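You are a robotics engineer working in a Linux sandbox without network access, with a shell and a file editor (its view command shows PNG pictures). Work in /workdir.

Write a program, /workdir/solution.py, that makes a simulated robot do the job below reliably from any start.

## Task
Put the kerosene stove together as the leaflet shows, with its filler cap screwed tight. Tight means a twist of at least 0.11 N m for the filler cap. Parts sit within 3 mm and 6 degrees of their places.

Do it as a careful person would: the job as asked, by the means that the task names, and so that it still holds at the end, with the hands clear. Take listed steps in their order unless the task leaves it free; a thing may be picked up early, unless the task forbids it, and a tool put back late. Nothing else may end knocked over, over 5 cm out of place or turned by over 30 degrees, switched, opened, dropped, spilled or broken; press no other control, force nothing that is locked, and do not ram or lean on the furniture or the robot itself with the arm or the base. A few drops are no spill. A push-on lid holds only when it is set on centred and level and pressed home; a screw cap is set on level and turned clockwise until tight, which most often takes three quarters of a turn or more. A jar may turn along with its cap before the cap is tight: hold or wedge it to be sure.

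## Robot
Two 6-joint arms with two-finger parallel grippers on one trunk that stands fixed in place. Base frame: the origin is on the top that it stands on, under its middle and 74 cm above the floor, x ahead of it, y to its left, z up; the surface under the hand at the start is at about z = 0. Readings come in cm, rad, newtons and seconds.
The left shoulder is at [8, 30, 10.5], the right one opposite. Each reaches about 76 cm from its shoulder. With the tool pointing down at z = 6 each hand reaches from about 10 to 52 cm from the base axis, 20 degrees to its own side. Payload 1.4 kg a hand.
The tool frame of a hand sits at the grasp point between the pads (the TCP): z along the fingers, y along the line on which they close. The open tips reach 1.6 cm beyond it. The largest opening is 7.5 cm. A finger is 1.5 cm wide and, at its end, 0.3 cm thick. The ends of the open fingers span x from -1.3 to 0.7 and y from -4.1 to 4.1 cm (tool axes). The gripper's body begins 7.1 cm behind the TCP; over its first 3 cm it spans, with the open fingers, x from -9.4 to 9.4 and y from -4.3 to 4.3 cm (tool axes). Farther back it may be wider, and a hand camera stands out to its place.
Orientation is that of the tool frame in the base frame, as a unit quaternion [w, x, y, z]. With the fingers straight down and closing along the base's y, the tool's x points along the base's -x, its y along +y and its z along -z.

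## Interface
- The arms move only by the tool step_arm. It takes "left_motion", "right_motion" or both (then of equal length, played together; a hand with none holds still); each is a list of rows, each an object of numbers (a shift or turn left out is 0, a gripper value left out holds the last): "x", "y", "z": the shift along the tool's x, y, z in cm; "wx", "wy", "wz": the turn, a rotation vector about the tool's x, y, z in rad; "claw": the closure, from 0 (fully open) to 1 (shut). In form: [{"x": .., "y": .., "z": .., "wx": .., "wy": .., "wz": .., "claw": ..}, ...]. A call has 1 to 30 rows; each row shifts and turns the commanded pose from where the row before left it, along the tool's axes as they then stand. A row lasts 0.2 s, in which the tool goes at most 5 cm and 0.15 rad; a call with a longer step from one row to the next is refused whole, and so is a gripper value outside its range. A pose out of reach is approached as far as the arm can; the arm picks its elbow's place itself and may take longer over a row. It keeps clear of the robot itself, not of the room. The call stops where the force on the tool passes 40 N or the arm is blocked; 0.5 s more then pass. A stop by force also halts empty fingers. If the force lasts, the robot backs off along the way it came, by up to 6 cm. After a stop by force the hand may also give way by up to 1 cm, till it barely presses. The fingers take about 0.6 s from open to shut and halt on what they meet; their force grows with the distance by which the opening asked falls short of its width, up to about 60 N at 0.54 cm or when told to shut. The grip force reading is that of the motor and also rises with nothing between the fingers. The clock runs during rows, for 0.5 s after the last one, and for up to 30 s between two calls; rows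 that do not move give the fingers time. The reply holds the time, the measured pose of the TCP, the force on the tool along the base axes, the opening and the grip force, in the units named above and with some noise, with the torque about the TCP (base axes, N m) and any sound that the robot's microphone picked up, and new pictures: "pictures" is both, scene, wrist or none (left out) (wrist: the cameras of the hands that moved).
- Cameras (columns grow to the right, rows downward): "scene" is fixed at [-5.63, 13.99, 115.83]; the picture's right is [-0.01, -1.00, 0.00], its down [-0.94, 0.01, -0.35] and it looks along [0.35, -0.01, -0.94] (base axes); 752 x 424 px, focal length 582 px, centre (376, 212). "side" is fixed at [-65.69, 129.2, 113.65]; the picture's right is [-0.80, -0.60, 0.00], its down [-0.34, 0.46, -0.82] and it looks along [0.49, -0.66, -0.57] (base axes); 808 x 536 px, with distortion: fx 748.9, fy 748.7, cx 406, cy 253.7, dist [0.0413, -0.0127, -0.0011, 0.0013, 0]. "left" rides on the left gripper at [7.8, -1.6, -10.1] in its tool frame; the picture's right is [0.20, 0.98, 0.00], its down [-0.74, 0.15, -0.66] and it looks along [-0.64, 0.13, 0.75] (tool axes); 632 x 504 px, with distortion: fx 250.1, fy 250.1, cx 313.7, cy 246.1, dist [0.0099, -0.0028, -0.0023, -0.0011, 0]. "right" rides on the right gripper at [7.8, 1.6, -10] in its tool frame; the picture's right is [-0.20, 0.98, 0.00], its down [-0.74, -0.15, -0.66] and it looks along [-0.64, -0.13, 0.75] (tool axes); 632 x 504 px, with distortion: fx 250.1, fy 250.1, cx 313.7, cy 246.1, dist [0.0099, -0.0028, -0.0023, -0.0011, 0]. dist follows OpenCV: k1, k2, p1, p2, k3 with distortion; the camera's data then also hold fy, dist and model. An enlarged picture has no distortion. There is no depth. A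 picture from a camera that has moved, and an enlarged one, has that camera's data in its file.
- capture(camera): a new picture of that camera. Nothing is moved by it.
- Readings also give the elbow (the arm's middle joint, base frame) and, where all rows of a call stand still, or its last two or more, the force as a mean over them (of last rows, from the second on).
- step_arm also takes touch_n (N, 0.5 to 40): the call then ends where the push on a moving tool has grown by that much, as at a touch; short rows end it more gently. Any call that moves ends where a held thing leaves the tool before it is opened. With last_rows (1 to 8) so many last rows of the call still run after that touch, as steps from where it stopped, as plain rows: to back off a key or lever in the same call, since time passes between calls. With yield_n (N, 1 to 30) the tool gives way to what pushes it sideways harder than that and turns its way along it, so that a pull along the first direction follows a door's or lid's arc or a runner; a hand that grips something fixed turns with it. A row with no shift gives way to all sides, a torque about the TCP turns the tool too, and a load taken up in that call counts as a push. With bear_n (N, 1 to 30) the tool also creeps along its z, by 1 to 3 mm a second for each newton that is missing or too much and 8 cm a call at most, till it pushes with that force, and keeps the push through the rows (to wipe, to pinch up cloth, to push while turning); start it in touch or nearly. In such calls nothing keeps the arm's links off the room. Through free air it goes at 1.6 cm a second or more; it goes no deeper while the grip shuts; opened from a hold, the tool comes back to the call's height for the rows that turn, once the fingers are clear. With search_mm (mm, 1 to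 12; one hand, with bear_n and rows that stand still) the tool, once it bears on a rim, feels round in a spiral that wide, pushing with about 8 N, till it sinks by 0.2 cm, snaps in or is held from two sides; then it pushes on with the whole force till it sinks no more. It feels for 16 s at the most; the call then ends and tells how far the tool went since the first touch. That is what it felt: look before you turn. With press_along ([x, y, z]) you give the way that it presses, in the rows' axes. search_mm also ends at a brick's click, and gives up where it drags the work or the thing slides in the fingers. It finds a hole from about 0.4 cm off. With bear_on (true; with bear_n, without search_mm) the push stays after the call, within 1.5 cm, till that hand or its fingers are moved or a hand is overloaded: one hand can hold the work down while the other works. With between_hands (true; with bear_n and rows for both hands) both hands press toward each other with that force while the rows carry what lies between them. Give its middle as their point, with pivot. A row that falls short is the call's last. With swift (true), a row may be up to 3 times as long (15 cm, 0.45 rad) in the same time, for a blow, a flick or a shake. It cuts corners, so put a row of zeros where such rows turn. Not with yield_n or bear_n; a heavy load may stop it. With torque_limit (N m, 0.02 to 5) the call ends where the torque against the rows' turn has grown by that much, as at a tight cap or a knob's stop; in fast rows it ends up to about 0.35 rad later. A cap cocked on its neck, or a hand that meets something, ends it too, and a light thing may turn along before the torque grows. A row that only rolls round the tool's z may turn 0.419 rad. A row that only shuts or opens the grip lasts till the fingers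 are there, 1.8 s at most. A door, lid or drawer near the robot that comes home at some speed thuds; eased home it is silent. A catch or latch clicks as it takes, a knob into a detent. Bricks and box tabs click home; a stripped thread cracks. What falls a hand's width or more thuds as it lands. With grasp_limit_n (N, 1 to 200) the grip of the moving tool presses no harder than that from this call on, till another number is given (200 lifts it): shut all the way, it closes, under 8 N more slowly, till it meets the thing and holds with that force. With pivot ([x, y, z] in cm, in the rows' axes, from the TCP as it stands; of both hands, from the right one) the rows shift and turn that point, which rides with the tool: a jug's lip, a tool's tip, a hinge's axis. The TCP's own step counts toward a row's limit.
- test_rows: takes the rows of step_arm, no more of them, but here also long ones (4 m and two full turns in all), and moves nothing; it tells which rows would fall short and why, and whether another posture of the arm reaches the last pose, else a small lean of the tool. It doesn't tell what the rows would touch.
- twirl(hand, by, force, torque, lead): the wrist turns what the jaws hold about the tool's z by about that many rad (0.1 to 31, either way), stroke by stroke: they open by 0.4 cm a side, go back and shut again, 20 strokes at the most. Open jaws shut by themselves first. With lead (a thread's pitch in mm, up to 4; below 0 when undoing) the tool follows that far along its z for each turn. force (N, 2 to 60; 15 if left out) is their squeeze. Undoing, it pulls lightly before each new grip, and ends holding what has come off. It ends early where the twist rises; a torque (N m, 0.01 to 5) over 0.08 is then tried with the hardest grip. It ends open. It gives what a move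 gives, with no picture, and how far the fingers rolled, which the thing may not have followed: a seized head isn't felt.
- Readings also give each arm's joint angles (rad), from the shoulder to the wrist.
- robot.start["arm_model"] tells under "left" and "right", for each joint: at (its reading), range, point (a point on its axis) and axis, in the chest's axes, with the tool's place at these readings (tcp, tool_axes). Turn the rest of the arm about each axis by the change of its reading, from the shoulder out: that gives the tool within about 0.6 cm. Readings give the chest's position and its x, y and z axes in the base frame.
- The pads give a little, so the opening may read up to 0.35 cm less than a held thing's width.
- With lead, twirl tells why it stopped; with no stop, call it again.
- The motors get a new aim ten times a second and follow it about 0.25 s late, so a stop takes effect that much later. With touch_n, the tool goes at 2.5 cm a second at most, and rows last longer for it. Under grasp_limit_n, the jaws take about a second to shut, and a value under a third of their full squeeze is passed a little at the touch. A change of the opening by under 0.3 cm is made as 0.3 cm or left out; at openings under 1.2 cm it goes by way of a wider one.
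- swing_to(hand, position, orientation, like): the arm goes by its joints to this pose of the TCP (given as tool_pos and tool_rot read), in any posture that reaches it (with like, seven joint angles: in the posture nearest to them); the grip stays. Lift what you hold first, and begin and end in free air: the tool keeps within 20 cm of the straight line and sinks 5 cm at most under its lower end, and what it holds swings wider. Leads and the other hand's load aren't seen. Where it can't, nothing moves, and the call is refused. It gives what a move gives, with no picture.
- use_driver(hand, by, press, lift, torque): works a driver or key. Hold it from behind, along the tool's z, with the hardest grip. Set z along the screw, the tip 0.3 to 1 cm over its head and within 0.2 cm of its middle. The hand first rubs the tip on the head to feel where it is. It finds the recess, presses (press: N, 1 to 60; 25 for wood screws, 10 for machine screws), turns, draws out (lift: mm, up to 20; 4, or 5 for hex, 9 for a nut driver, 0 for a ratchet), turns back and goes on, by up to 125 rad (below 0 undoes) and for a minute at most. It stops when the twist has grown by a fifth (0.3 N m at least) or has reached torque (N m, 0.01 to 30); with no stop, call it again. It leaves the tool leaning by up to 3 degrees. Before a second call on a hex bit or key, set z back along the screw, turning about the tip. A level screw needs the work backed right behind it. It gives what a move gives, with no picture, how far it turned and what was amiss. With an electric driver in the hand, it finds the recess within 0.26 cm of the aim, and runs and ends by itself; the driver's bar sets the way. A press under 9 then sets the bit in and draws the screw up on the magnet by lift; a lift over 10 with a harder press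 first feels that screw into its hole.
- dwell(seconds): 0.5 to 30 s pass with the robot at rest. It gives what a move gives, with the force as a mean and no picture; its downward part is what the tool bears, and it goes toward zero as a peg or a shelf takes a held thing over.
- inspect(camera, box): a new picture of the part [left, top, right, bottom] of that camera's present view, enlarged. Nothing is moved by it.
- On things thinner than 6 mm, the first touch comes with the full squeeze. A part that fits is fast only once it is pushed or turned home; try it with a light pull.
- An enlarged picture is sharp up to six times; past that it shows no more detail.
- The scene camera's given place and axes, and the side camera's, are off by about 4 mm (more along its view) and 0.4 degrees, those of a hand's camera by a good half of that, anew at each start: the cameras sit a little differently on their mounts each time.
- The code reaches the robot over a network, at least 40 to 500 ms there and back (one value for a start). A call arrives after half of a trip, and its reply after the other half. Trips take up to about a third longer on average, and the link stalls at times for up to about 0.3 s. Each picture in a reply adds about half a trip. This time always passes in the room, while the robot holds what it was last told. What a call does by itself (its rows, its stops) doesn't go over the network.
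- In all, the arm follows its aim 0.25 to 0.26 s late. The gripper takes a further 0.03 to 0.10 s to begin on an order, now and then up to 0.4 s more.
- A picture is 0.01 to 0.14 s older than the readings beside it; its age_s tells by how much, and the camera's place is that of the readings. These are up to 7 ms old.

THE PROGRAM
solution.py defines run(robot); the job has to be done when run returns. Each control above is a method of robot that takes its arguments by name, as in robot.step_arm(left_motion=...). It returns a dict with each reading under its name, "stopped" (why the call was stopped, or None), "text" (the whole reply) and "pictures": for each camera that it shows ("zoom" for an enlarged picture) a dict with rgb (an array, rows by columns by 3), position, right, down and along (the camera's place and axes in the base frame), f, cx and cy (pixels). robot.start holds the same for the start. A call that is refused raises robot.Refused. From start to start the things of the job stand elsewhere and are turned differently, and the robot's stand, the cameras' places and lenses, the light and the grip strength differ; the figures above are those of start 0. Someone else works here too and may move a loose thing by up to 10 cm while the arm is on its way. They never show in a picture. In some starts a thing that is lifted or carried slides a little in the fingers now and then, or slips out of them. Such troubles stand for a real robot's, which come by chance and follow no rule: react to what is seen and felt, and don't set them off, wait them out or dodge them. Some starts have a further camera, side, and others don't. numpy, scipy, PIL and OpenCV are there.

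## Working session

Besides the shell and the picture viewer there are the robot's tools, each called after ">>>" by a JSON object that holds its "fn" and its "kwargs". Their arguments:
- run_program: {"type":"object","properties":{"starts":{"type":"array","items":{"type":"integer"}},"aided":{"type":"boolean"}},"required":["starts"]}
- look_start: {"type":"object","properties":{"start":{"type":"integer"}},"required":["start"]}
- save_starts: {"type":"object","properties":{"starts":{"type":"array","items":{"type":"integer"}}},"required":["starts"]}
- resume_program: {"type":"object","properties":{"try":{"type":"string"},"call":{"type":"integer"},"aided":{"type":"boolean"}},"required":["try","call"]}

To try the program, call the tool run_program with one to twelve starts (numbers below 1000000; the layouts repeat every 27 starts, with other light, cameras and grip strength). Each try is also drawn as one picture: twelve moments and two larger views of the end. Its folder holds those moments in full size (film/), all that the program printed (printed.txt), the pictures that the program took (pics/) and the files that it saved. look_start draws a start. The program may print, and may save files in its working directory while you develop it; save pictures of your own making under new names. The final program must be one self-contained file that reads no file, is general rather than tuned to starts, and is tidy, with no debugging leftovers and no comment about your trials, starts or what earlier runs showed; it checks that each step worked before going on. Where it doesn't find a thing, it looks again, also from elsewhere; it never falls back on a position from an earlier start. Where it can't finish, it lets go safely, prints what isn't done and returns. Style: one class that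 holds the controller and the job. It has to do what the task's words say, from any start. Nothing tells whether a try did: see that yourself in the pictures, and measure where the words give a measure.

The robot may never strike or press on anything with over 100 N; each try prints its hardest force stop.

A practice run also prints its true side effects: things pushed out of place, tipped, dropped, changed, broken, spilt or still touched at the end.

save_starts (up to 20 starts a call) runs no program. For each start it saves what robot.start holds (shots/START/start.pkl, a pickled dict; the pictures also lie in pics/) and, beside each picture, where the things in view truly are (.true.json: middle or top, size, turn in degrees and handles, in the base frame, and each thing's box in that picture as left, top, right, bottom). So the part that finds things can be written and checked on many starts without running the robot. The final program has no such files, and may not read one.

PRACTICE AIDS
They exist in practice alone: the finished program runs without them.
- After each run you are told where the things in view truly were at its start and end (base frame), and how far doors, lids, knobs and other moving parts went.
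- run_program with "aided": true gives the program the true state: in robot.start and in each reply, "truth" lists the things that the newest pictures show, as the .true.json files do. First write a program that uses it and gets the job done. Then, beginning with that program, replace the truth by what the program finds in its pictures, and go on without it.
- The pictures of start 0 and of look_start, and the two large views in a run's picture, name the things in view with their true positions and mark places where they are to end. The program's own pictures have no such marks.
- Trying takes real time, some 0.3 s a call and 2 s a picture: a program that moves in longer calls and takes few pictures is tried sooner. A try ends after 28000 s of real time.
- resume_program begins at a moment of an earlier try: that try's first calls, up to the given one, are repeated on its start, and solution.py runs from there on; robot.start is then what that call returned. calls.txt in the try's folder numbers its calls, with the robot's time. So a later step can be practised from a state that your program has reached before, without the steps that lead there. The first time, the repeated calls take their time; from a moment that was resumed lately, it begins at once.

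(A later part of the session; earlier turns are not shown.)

View /workdir/w/m0.png

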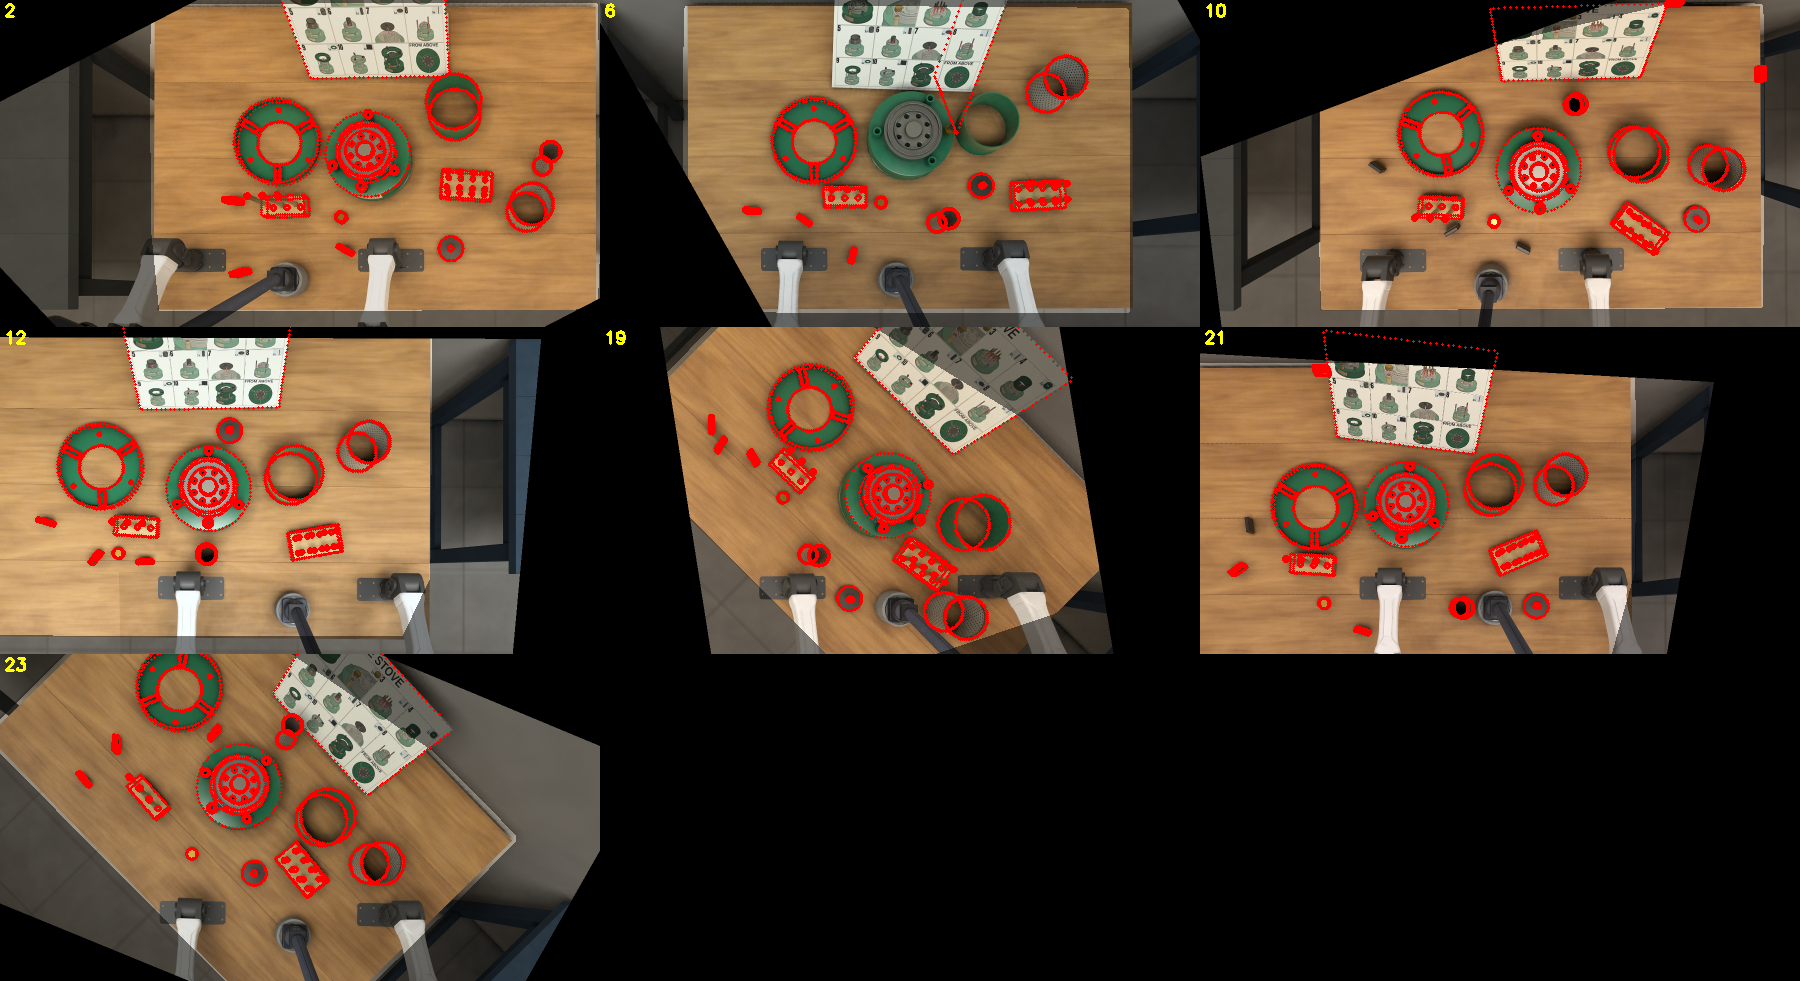

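```bash
cd /workdir; ls w w/src runs; cat w/src/a_base.py
```

```text
runs:
003_start22
004_start22
005_start25
006_start15
006_start25
007_start10
008_start0
008_start10
008_start12
008_start19
008_start2
008_start20
008_start21
008_start23
008_start6
009_start12
009_start21

w:
__pycache__
build.py
cams10.pkl
dbg.py
dev.py
ef.py
fits.pkl
fits2.pkl
kin.py
lg.py
m0.png
m1.png
m2.png
mont.py
s_geo.py
s_survey.py
src
stove.py
t1.py
t10.py
t11.py
t12.py
t13.py
t14.py
t15.py
t16.py
t17.py
t18.py
t19.py
t2.py
t20.py
t3.py
t4.py
t5.py
t6.py
t7.py
t8.py
t9.py
tab.py
tp.pkl
tp2.pkl
vis0.py

w/src:
a_base.py
b_est.py
"""Puts the kerosene stove together with two arms.

Every thing on the table is a known shape.  Its outline is matched to the edges in the
pictures, and one Kalman filter holds the poses of all things together with the errors
of the arms and cameras.  Lengths are in cm, angles in rad, poses are 4x4 matrices.
"""
from itertools import product

import cv2
import numpy as np
from scipy.spatial.transform import Rotation

cv2.setNumThreads(1)


class Record:
    """A bundle of named values."""

    def __init__(self, **values):
        self.__dict__.update(values)


# ---------------------------------------------------------------- poses

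def turn(axis, angle):
    """Turn about x, y or z (0, 1, 2); an array of angles gives an array of poses."""
    angle = np.asarray(angle, float)
    out = np.zeros(angle.shape + (4, 4))
    a, b = (axis + 1) % 3, (axis + 2) % 3
    out[..., axis, axis] = out[..., 3, 3] = 1
    out[..., a, a] = out[..., b, b] = np.cos(angle)
    out[..., b, a] = np.sin(angle)
    out[..., a, b] = -np.sin(angle)
    return out


def shift(x=0.0, y=0.0, z=0.0):
    out = np.eye(4)
    out[:3, 3] = x, y, z
    return out


def planar(x, y, yaw=0.0, z=0.0):
    return shift(x, y, z) @ turn(2, yaw)


def inverse(pose):
    return np.linalg.inv(pose)


def to_pose(step):
    """Pose of a step given as rotation vector and shift."""
    out = shift(*step[3:])
    out[:3, :3] = Rotation.from_rotvec(step[:3]).as_matrix()
    return out


def to_step(pose):
    return np.concatenate([Rotation.from_matrix(pose[..., :3, :3]).as_rotvec(), pose[..., :3, 3]], -1)


def apply(pose, points):
    return np.asarray(points, float) @ np.swapaxes(pose[..., :3, :3], -1, -2) + (
        pose[..., None, :3, 3] if pose.ndim > 2 else pose[:3, 3])


def adjoint(pose):
    """Carries a small step from the pose's own axes into those it is given in."""
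    out = np.zeros((6, 6))
    out[:3, :3] = out[3:, 3:] = pose[:3, :3]
    out[3:, :3] = np.cross(pose[:3, 3], pose[:3, :3].T).T
    return out


def lean(pose):
    """Angle between a pose's z axis and the vertical."""
    return np.arccos(np.clip(pose[..., 2, 2], -1, 1))


def polar(radius, angle):
    return radius * np.cos(angle), radius * np.sin(angle)


def length(vectors):
    return np.linalg.norm(vectors, axis=-1)


# ---------------------------------------------------------------- the arms

SHOULDER = {"left": (6.0, 30.0, 10.5), "right": (6.0, -30.0, 10.5)}
SHOULDER_OFFSET, UPPER_ARM, FOREARM, ELBOW_BEND, WRIST = 2.0, 26.4, 25.224, 0.2402, 7.4
TOOL = (4.4, 0.0, 16.63)
JOINT_AXES = (2, 1, 1, 1, 0, 2)
JOINT_LOW = np.array([-2.58, -1.536, 0.4, -1.536, -1.45, -2.059])
JOINT_HIGH = np.array([2.58, 2.059, 3.0, 1.536, 1.45, 2.059])
JOINT_LAG = np.array([0.0045, 0.010, 0.009, 0.008, 0.005, 0.006])
JOINT_PLAY = 0.003
ENCODER_STEP = np.radians(0.1)
TUCKED = np.array([0.0, -0.45, 1.45, 1.4, 0.0, 0.0])
PARKED = {"left": np.array([2.35, 0.1, 1.3, 1.2, 0.0, 0.0]), "right": np.array([-2.35, 0.1, 1.3, 1.2, 0.0, 0.0])}
FULL_OPENING = 7.5


def links(side, joints):
    """Frames of the six links and of the tool, for one posture or an array of them."""
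    q = np.moveaxis(np.asarray(joints, float), -1, 0)
    base = shift(*SHOULDER[side]) @ turn(2, q[0])
    upper = base @ shift(SHOULDER_OFFSET) @ turn(1, q[1])
    fore = upper @ shift(z=UPPER_ARM) @ turn(1, q[2] - ELBOW_BEND)
    pitch = fore @ shift(z=FOREARM) @ turn(1, q[3] + ELBOW_BEND)
    yaw = pitch @ shift(z=WRIST) @ turn(0, q[4])
    roll = yaw @ turn(2, q[5])
    return base, upper, fore, pitch, yaw, roll, roll @ shift(*TOOL)


def tool_pose(side, joints):
    return links(side, joints)[-1]


def joint_screws(side, joints):
    """The small step of the hand, in base axes, that each joint makes."""
    return np.stack([adjoint(frame)[:, axis] for frame, axis in zip(links(side, joints), JOINT_AXES)], 1)


def solve_joints(side, pose):
    """Joint angles for tool poses; not a number where a pose is too far away."""
    axes = pose[..., :3, :3]
    wrist = pose[..., :3, 3] - axes @ TOOL - SHOULDER[side]
    pan = np.arctan2(wrist[..., 1], wrist[..., 0])
    local = turn(2, -pan) @ pose
    pitch = np.arctan2(local[..., 0, 2], local[..., 2, 2])
    pitch = (pitch + 1.5) % (2 * np.pi) - 1.5
    yaw = -np.arcsin(np.clip(local[..., 1, 2], -1, 1))
    rest = turn(0, -yaw) @ turn(1, -pitch) @ local
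    out = length(wrist[..., :2]) - SHOULDER_OFFSET - WRIST * np.sin(pitch)
    up = wrist[..., 2] - WRIST * np.cos(pitch)
    cosine = (out ** 2 + up ** 2 - UPPER_ARM ** 2 - FOREARM ** 2) / (2 * UPPER_ARM * FOREARM)
    bend = np.arccos(np.where(abs(cosine) < 1, cosine, np.nan))
    upper = np.arctan2(out, up) - np.arctan2(FOREARM * np.sin(bend), UPPER_ARM + FOREARM * np.cos(bend))
    elbow = bend + ELBOW_BEND
    return np.stack([pan, upper, elbow, pitch - upper - elbow, yaw,
                     np.arctan2(rest[..., 1, 0], rest[..., 0, 0])], -1)


def joint_room(joints):
    """Distance of postures from the nearest joint stop."""
    return np.nan_to_num(np.minimum(joints - JOINT_LOW, JOINT_HIGH - joints).min(-1), nan=-1.0)


def gravity_load(side, joints):
    """Rough share of the arm's weight on shoulder, elbow and wrist."""
    _, upper, fore, pitch, _, _, tool = links(side, joints)
    ahead = [*polar(1, joints[0]), 0]
    shoulder, elbow, wrist = (frame[:3, 3] @ ahead for frame in (upper, fore, pitch))
    hand = apply(tool, (-3, 0, -13)) @ ahead
    return np.array([hand + 0.8 * wrist + 1.5 * elbow - 3.3 * shoulder,
                     hand + 0.6 * wrist - 1.6 * elbow, hand - wrist]) / 30


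def read_joints(reply, side):
    angles = reply[side + "_joint angles"]
    sign = -1 if side == "left" else 1
    return np.array([sign * angles[0], angles[1], angles[3], angles[4],
                     sign * (angles[5] - np.pi / 2), sign * angles[6]])


# ---------------------------------------------------------------- shapes

def make_shape(rings=(), lines=(), rods=(), solids=(), boxes=(), spacing=0.25):
    """A thing in its own axes.

    Edges: rings (x, y, r, z), lines (start, end), sides of rods (x, y, r, z0, z1).
    Matter: solids (x, y, inner r, outer r, z0, z1), boxes (pose, half sizes).
    """
    points, tangents = [np.zeros((0, 3))], [np.zeros((0, 3))]
    for x, y, radius, z in rings:
        angles = np.linspace(0, 2 * np.pi, int(np.clip(2 * np.pi * radius / spacing, 16, 72)), endpoint=False)
        points.append(np.c_[(*polar(radius, angles), 0 * angles)] + (x, y, z))
        tangents.append(np.c_[(*polar(1, angles + np.pi / 2), 0 * angles)])
    for start, end in lines:
        on_line, along = sample_line(start, end, spacing)
        points.append(on_line)
        tangents.append(along)
    solids = np.array(solids, float).reshape(-1, 6)
    hull = [np.vstack([np.c_[(*polar(outer, np.arange(12) * np.pi / 6), np.full(12, z))] + (x, y, 0)
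                       for z in (z0, z1)]) for x, y, _, outer, z0, z1 in solids]
    hull += [apply(pose, np.array(list(product((-1, 1), repeat=3))) * half) for pose, half in boxes]
    hull = np.vstack(hull or points)
    return Record(points=np.vstack(points), tangents=np.vstack(tangents), rods=rods, solids=solids, boxes=boxes,
                  spacing=spacing, hull=hull, radius=length(hull[:, :2]).max(), height=hull[:, 2].max())


def sample_line(start, end, spacing):
    span = np.subtract(end, start, dtype=float)
    count = int(np.clip(length(span) / spacing, 2, 30))
    return start + (np.arange(count)[:, None] + 0.5) / count * span, np.tile(span / length(span), (count, 1))


def frame_lines(half_x, half_y, z, pose=np.eye(4)):
    corners = apply(pose, [(half_x * a, half_y * b, z) for a, b in ((-1, -1), (1, -1), (1, 1), (-1, 1))])
    return list(zip(corners, np.roll(corners, 1, 0)))


def block_lines(half_x, half_y, height):
    posts = [((half_x * a, half_y * b, 0), (half_x * a, half_y * b, height)) for a, b in product((-1, 1), repeat=2)]
    return frame_lines(half_x, half_y, 0) + frame_lines(half_x, half_y, height) + posts


def block(half_x, half_y, z0, z1, pose=np.eye(4)):
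    return pose @ shift(z=(z0 + z1) / 2), np.array([half_x, half_y, (z1 - z0) / 2])


def sleeve_shape(inner, outer, height):
    return make_shape(rings=[(0, 0, r, z) for r in (inner, outer) for z in (0, height)],
                      rods=[(0, 0, outer, 0, height)], solids=[(0, 0, inner, outer, 0, height)])


def rack_shape(half_x, half_y, height):
    return make_shape(lines=block_lines(half_x, half_y, height), boxes=[block(half_x, half_y, 0, height)], spacing=0.5)


def finger_shape(opening):
    """The outline of the two fingers as the hand's camera sees it."""
    lines = []
    for side in (-1, 1):
        corners = [(x, side * (opening / 2 + y), z) for x, y, z in FINGER_OUTLINE]
        lines += list(zip(corners, corners[1:]))
    return make_shape(lines=lines)


FINGER_OUTLINE = ((-4.19, 0, -3.6), (-1.65, 0, 0.19), (-0.44, 0, 1.57), (0.58, 0, 1.6), (0.72, 0.23, 1.49),
                  (0.86, 0.64, -1.39), (1.01, 1.73, -4.4))
FINGER_TIP = 1.6

BURNER_TOP, NECK_TOP, SOCKET_TOP = 8.7, 10.4, 9.14
FILLER = (0.0, -10.13)
WICK_HOLES = [polar(4.26, np.radians(22.5 + 45 * k)) for k in range(8)]
SOCKETS = [polar(9.93, np.radians(90 + 120 * k)) for k in range(3)]
SLOTS = [turn(2, np.radians(30 + 120 * k)) @ shift(9.33) for k in range(3)]
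WICK_RACK_HOLES = [(3.6 * (i - 1.5), 4.4 * (j - 0.5)) for j in range(2) for i in range(4)]
LEG_RACK_HOLES = [(4.0 * (i - 1), 0.0) for i in range(3)]
RACK_FLOOR = 0.82
LEAFLET_BOARD = shift(z=0.5) @ turn(1, -np.radians(60)) @ shift(14.8)

SHAPES = {
    "tank": make_shape(
        rings=[(0, 0, 12, 6.07), (0, 0, 8.04, 6.07), (0, 0, 8.04, 8.7), (0, 0, 7.05, 9.41), (0, 0, 7.33, 8.7),
               (0, 0, 5.22, 9.38), (0, 0, 5.49, 8.7), (0, 0, 2.18, 9.64), (0, 0, 2.42, 8.7),
               (*FILLER, 0.78, NECK_TOP), (*FILLER, 1.38, 9.33)]
        + [(*at, 0.65, 8.62) for at in WICK_HOLES]
        + [(*at, r, z) for at in SOCKETS for r, z in ((1.13, SOCKET_TOP), (0.72, 9.05))],
        rods=[(*at, 1.13, 6.07, SOCKET_TOP) for at in SOCKETS + [FILLER]],
        solids=[(0, 0, 0, 12, 0, 6.07), (0, 0, 0, 8.04, 6, 8.6), (0, 0, 7.0, 7.1, 8.5, 9.41),
                (0, 0, 5.17, 5.27, 8.5, 9.38), (0, 0, 0, 2.18, 8.5, 9.64), (*FILLER, 0, 1.0, 6, NECK_TOP),
                (*FILLER, 0, 1.38, 9.1, 9.33)] + [(*at, 0, 1.13, 6, 9.02) for at in SOCKETS]),
    "plate": make_shape(
        rings=[(0, 0, 12.5, 2.1), (0, 0, 12.2, 2.1), (0, 0, 12.5, 0), (0, 0, 6.55, 0.5), (0, 0, 6.55, 0)]
        + [(*at, 0.5, 0.5) for at in SOCKETS],
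        lines=[line for slot in SLOTS for half in ((2.26, 0.68), (2.56, 0.97)) for line in frame_lines(*half, 1.26, slot)],
        solids=[(0, 0, 12.2, 12.5, 0, 2.1), (0, 0, 6.55, 12.5, 0, 0.5)],
        boxes=[block(2.56, 0.97, 0.4, 1.26, slot) for slot in SLOTS], spacing=0.35),
    "drum": sleeve_shape(7.52, 7.8, 7.8),
    "wide sleeve": sleeve_shape(5.63, 5.92, 9.8),
    "narrow sleeve": sleeve_shape(2.53, 2.82, 11.4),
    "spreader": make_shape(rings=[(0, 0, 3.58, 1.3), (0, 0, 0.79, 1.47), (0, 0, 0.7, 2.97)],
                           rods=[(0, 0, 0.79, 1.47, 2.8)],
                           solids=[(0, 0, 0, 3.58, 1.0, 1.3), (0, 0, 0, 0.79, 0, 2.9), (0, 0, 0, 2.3, 0, 1.0)]),
    "cap": make_shape(rings=[(0, 0, 1.52, 1.46), (0, 0, 1.57, 0)], rods=[(0, 0, 1.57, 0, 1.3)],
                      solids=[(0, 0, 0, 1.57, 0, 1.4)], spacing=0.2),
    "wick tube": make_shape(rings=[(0, 0, 0.6, 0), (0, 0, 0.59, 5.55), (0, 0, 0.47, 6.22)],
                            rods=[(0, 0, 0.6, 0, 5.55), (0, 0, 0.5, 5.6, 6.2)],
                            solids=[(0, 0, 0, 0.6, 0, 5.55), (0, 0, 0, 0.5, 5.4, 6.2)], spacing=0.15),
    "leg": make_shape(rings=[(0, 0, 0.7, 0), (0, 0, 0.7, 13.45), (0, 0, 0.4, 13.45)],
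                      rods=[(0, 0, 0.7, 0, 13.45), (0, 0, 0.4, 13.45, 14.3)],
                      solids=[(0, 0, 0, 0.7, 0, 13.45), (0, 0, 0, 0.38, 13.3, 14.7)], spacing=0.2),
    "support": make_shape(lines=block_lines(2.15, 0.56, 3.3) + frame_lines(1.97, 0.36, 3.6),
                          boxes=[block(2.15, 0.56, 0, 3.3), block(1.97, 0.36, 3.2, 3.6)], spacing=0.2),
    "wick rack": rack_shape(7.4, 4.0, 2.4),
    "leg rack": rack_shape(6.2, 2.7, 3.4),
    "leaflet": make_shape(lines=frame_lines(14.8, 20.7, 0, LEAFLET_BOARD),
                          boxes=[block(14.8, 20.7, -0.4, 0, LEAFLET_BOARD)], spacing=0.8),
    "trunk": make_shape(
        solids=[(0, 0, 0, 5.2, 0, 4.5), (0, 0, 0, 4.0, 4, 11.5), (-16, 0, 0, 2, 53, 70)]
        + [(x, y, 0, 4.2, 0, 14) for x, y, _ in SHOULDER.values()],
        boxes=[block(1.7, 1.7, 0, 47, shift(z=10) @ turn(1, -0.35)), block(5, 7, 60, 72, shift(-11))]
        + [block(3.8, 10.2, 0, 0.8, shift(x, y)) for x, y, _ in SHOULDER.values()]),
}


def arm_shape(side, joints):
    """An arm as it hides things and as the other arm has to avoid it."""
    _, upper, fore, pitch, _, _, tool = links(side, joints)
    return make_shape(boxes=[block(4, 4, -3, UPPER_ARM + 3, upper), block(5, 3.5, -3, FOREARM + 3, fore),
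                             block(7, 4, -3, WRIST + 3, pitch @ shift(-3)), block(9.8, 4.5, -17, 1.6, tool)])


def outline(shape, eye):
    """Points and directions of a shape's edges for an eye given in the shape's axes."""
    points, tangents = [shape.points], [shape.tangents]
    for x, y, radius, z0, z1 in shape.rods:
        toward = eye[:2] - (x, y)
        for side in (-1, 1) if length(toward) > radius else ():
            dx, dy = polar(radius, np.arctan2(toward[1], toward[0]) + side * np.arccos(radius / length(toward)))
            on_line, along = sample_line((x + dx, y + dy, z0), (x + dx, y + dy, z1), shape.spacing)
            points.append(on_line)
            tangents.append(along)
    return np.vstack(points), np.vstack(tangents)


def hidden_by(shape, points, eye, skin=0.03):
    """Which points the shape's matter hides from the eye (all in the shape's axes)."""
    rays = eye - points
    hidden = np.zeros(len(points), bool)
    if len(shape.solids):
        x, y, inner, outer, z0, z1 = shape.solids.T
        rise = np.where(abs(rays[:, 2:]) < 1e-6, 1e-6, rays[:, 2:])
        ends = (z0 + skin - points[:, 2:]) / rise, (z1 - skin - points[:, 2:]) / rise
        near, far = np.maximum(np.minimum(*ends), 0), np.minimum(np.maximum(*ends), 1)
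        dx, dy = points[:, :1] - x, points[:, 1:2] - y
        a = rays[:, :1] ** 2 + rays[:, 1:2] ** 2 + 1e-9
        b = dx * rays[:, :1] + dy * rays[:, 1:2]
        least, first, last = (a * u * u + 2 * b * u + dx * dx + dy * dy for u in (np.clip(-b / a, near, far), near, far))
        hidden |= ((near < far) & (least < (outer - skin) ** 2) & (np.maximum(first, last) > (inner + skin) ** 2)).any(1)
    for pose, half in shape.boxes:
        start, ray = apply(inverse(pose), points), rays @ pose[:3, :3]
        ray = np.where(abs(ray) < 1e-6, 1e-6, ray)
        ends = (skin - half - start) / ray, (half - skin - start) / ray
        hidden |= np.maximum(np.minimum(*ends).max(1), 0) < np.minimum(np.maximum(*ends).min(1), 1)
    return hidden


def distance_to(shape, points):
    """Signed distance from points in the shape's axes to its matter."""
    def outside(beyond):
        return length(np.maximum(beyond, 0)) + np.minimum(beyond.max(-1), 0)

    least = np.full(len(points), np.inf)
    for x, y, inner, outer, z0, z1 in shape.solids:
        radius = np.hypot(points[:, 0] - x, points[:, 1] - y)
        across = np.maximum(radius - outer, inner - radius) if inner else radius - outer
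        least = np.minimum(least, outside(np.c_[across, np.maximum(z0 - points[:, 2], points[:, 2] - z1)]))
    for pose, half in shape.boxes:
        least = np.minimum(least, outside(abs(apply(inverse(pose), points)) - half))
    return least


# ---------------------------------------------------------------- pictures

def camera_pose(picture):
    u, _, v = np.linalg.svd(np.c_[picture["right"], picture["down"], picture["along"]])
    pose = shift(*picture["position"])
    pose[:3, :3] = u @ v
    return pose


def make_view(picture, camera):
    return Record(rgb=picture["rgb"], camera=camera, dist=picture.get("dist"), blocked=None,
                  focal=np.array([picture["f"], picture.get("fy", picture["f"])], float),
                  centre=np.array([picture["cx"], picture["cy"]], float) - 0.5)


def project(view, points):
    """Pixels of points given in the camera's axes."""
    flat = points[..., :2] / np.maximum(points[..., 2:], 1e-3)
    if view.dist is not None:
        k1, k2, p1, p2 = view.dist[:4]
        x, y = flat[..., 0], flat[..., 1]
        square = np.minimum(x * x + y * y, 4)
        gain = 1 + k1 * square + k2 * square ** 2
        flat = np.stack([x * gain + 2 * p1 * x * y + p2 * (square + 2 * x * x),
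                         y * gain + p1 * (square + 2 * y * y) + 2 * p2 * x * y], -1)
    return view.centre + view.focal * flat


def pick_pixels(image, pixels):
    """Image values at an array of rows of pixels."""
    return cv2.remap(image, pixels.astype(np.float32), None, cv2.INTER_LINEAR)


def channel_mean(image):
    return (image[..., 0] + image[..., 1] + image[..., 2]) / 3


def gradients(rgb):
    """Colour gradients along columns and rows, relative to the brightness nearby."""
    image = cv2.GaussianBlur(rgb.astype(np.float32), (0, 0), 0.9)
    level = cv2.blur(channel_mean(image), (31, 31))[..., None] + 25
    return cv2.Sobel(image, -1, 1, 0, scale=1 / 8) / level, cv2.Sobel(image, -1, 0, 1, scale=1 / 8) / level


def edge_field(gx, gy, faint=0.03):
    """Direction of the edges as a doubled angle, of length one at a clear edge."""
    xx, xy, yy = channel_mean(gx * gx), channel_mean(gx * gy), channel_mean(gy * gy)
    return np.dstack([xx - yy, 2 * xy]) / (xx + yy + faint ** 2)[..., None]


def doubled(normals):
    return np.c_[normals[:, 0] ** 2 - normals[:, 1] ** 2, 2 * normals[:, 0] * normals[:, 1]]


def edge_geometry(view, pose, points, tangents):
    """Pixels and normals of edge points, and how the pixels move with a small step of the pose."""
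    pixels = project(view, apply(pose, points))
    moves = np.stack([project(view, apply(pose, points + 1e-3 * axis)) - pixels for axis in np.eye(3)], -1) * 1e3
    along = np.einsum("nij,nj->ni", moves, tangents)
    normals = np.c_[-along[:, 1], along[:, 0]] / (length(along)[:, None] + 1e-9)
    return pixels, normals, np.concatenate([np.cross(points[:, None], moves), moves], -1)


def nearest_edges(grads, pixels, normals, reach):
    """Offset along each normal to the best edge within reach, and that edge's weight."""
    offsets = np.arange(-np.ceil(2 * reach) - 1, np.ceil(2 * reach) + 2) / 2
    line = pixels[:, None] + offsets[:, None] * normals[:, None]
    aside = np.c_[normals[:, 1], -normals[:, 0]][:, None]
    gx, gy = (sum(pick_pixels(grad, line + k * aside) for k in (-1.2, 0, 1.2)) / 3 for grad in grads)
    across = np.sqrt(channel_mean((gx * normals[:, None, :1] + gy * normals[:, None, 1:]) ** 2))
    whole = np.sqrt(channel_mean(gx * gx + gy * gy))
    middle = across[:, 1:-1]
    peak = (middle >= across[:, :-2]) & (middle > across[:, 2:]) & (middle > 0.012) & (middle > 0.85 * whole[:, 1:-1])
    merit = peak * np.sqrt(middle) * np.exp(-(offsets[1:-1] / reach) ** 2)
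    best, rows = merit.argmax(1) + 1, np.arange(len(pixels))
    before, at, after = (across[rows, best + k] for k in (-1, 0, 1))
    found = merit.max(1) > 0
    offset = offsets[best] + 0.25 * (before - after) / np.minimum(before - 2 * at + after, -1e-9)
    return np.where(found, offset, 0), found * np.minimum(at / 0.04, 1)


def search_step(field, pixels, normals, moves, spread):
    """The step of a pose, drawn from its covariance, that lays its outline best on the edges."""
    every = slice(None, None, len(pixels) // 250 + 1)
    pixels, wanted, moves = pixels[every], doubled(normals[every]).astype(np.float32), moves[every]
    root = np.linalg.cholesky(spread)
    scale = np.sqrt(((moves @ root) ** 2).sum((1, 2)).mean())
    slopes = np.concatenate([moves @ root, pixels[..., None]], -1).transpose(1, 0, 2).astype(np.float32)
    random = np.random.default_rng(0)
    draws = random.normal(size=(int(np.clip(30 * scale ** 2, 300, 5000)), 6)) * 1.4
    for blur in [b for b in (5.0, 3.0) if scale > 2 * b] + [2.0, 1.3, 0.8, 0.8]:
        spots = slopes @ np.c_[draws, np.ones(len(draws))].T.astype(np.float32)
        found = cv2.remap(cv2.GaussianBlur(field, (0, 0), blur), spots[0], spots[1], cv2.INTER_LINEAR)
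        merit = (wanted[:, 0] @ found[..., 0] + wanted[:, 1] @ found[..., 1]) / len(wanted)
        best = draws[np.argsort(0.002 * (draws ** 2).sum(1) - merit)[:16]]
        draws = np.vstack([best, np.repeat(best, 40, 0) + random.normal(size=(640, 6)) * min(0.6, blur / scale)])
    return root @ best[0]


def match_outline(view, pose, spread, points, tangents):
    """Fits edge points to a view, starting from a pose in camera axes with the given covariance.

    Returns the step to the best pose, the information gained and the share of points on an edge.
    """
    pixels, normals, moves = edge_geometry(view, pose, points, tangents)
    doubt = np.sqrt(np.einsum("nij,jk,nik->n", moves, spread, moves).mean())
    margin = 3.5 * doubt + 25
    low = np.maximum(pixels.min(0) - margin, 0).astype(int)
    high = (pixels.max(0) + margin).astype(int)
    grads = gradients(view.rgb[low[1]:high[1], low[0]:high[0]])
    step = search_step(edge_field(*grads), pixels - low, normals, moves, spread) if doubt > 1 else np.zeros(6)
    prior = np.linalg.inv(spread)
    for reach in (3.5, 2.5, 2.0, 1.5, 1.5):
        pixels, normals, moves = edge_geometry(view, pose @ to_pose(step), points, tangents)
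        offset, strength = nearest_edges(grads, pixels - low, normals, reach)
        slopes = np.einsum("ni,nij->nj", normals, moves)
        change = np.zeros(6)
        for _ in range(4):
            weight = strength / (1 + ((offset - slopes @ change) / (0.35 * reach)) ** 2)
            information = slopes.T @ (slopes * weight[:, None])
            change = np.linalg.solve(information + prior, slopes.T @ (weight * offset) - prior @ step)
        step = step + change
    share = np.mean(np.sqrt(strength) * (abs(offset - slopes @ change) < 0.9))
    return Record(step=step, information=information, share=share, surprise=step @ prior @ step, count=len(points))


def finger_mask(view, tool, opening):
    """The pixels that the gripper covers; the tool's pose is given in camera axes."""
    bodies = [[(x, y, z) for x in (-9.7, 1.3) for y in (-10, 10) for z in (-5.7, -7.5)]]
    for side, levels in product((-1, 1), (((1.7, -0.8, 0.35), (-1.2, -3.2, 0.8)), ((-1.2, -3.2, 0.8), (-6, -7.5, 2.9)))):
        bodies.append([(x, side * (opening / 2 + y), z) for z, back, thick in levels for x in (back, 0.85)
                       for y in (0, thick)])
    mask = np.zeros(view.rgb.shape[:2], np.uint8)
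    for body in bodies:
        cv2.fillConvexPoly(mask, cv2.convexHull(project(view, apply(tool, body)).round().astype(np.int32)), 1)
    return cv2.dilate(mask, np.ones((5, 5), np.uint8)) > 0


def in_picture(view, pixels, border=4):
    size = np.array(view.rgb.shape[1::-1])
    inside = ((pixels > border) & (pixels < size - 1 - border)).all(-1)
    if view.blocked is not None:
        spot = np.clip(pixels.round(), 0, size - 1).astype(int)
        inside &= ~view.blocked[spot[..., 1], spot[..., 0]]
    return inside


MAP_STEP = 0.3
MAP_X, MAP_Y = np.arange(-14, 84, MAP_STEP), np.arange(-92, 88, MAP_STEP)


def edge_map(view, pose, height):
    """Edge field and colours of a view as seen from above, on the level at this height."""
    x, y = np.meshgrid(*((axis[:, None] + np.array([-0.25, 0.25]) * MAP_STEP).ravel().astype(np.float32)
                         for axis in (MAP_X, MAP_Y)))
    points = cv2.transform(np.dstack([x, y, np.full_like(x, height)]), inverse(pose)[:3])
    pixels = project(view, points)
    seen = (in_picture(view, pixels) & (points[..., 2] > 0.5 * np.hypot(points[..., 0], points[..., 1]))).astype(np.uint8)
    rgb = pick_pixels(view.rgb, pixels) * seen[..., None]
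    field = edge_field(*gradients(rgb)) * cv2.erode(seen, np.ones((7, 7), np.uint8))[..., None]
    return [cv2.resize(image, (len(MAP_X), len(MAP_Y)), interpolation=cv2.INTER_AREA) for image in (field, rgb)]


def level_merit(field, points, tangents, yaw):
    """How well a level outline, turned by yaw, lies on the edges at each place of an edge map."""
    spots = np.round(apply(turn(2, yaw), points)[:, :2] / MAP_STEP).astype(int)
    half = abs(spots).max()
    kernel = np.zeros((2 * half + 1, 2 * half + 1, 2), np.float32)
    np.add.at(kernel, (spots[:, 1] + half, spots[:, 0] + half), doubled(apply(turn(2, yaw + np.pi / 2), tangents)))
    padded = cv2.copyMakeBorder(field, half, half, half, half, cv2.BORDER_CONSTANT)
    return cv2.matchTemplate(padded, kernel / len(points), cv2.TM_CCORR)


def peaks(merit, yaws, count, apart=1.5):
    """Poses on the table at the highest peaks of a merit map."""
    size = int(2 * apart / MAP_STEP) | 1
    rows, columns = np.nonzero((merit >= cv2.dilate(merit, np.ones((size, size), np.uint8))) & (merit > 0.08))
    order = np.argsort(-merit[rows, columns])[:count]
    return [planar(MAP_X[j], MAP_Y[i], yaws[i, j]) for i, j in zip(rows[order], columns[order])]


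def map_values(image, points):
    """Values of a map at points of the table."""
    return pick_pixels(image, (np.asarray(points)[None, :, :2] - (MAP_X[0], MAP_Y[0])) / MAP_STEP)[0]
```

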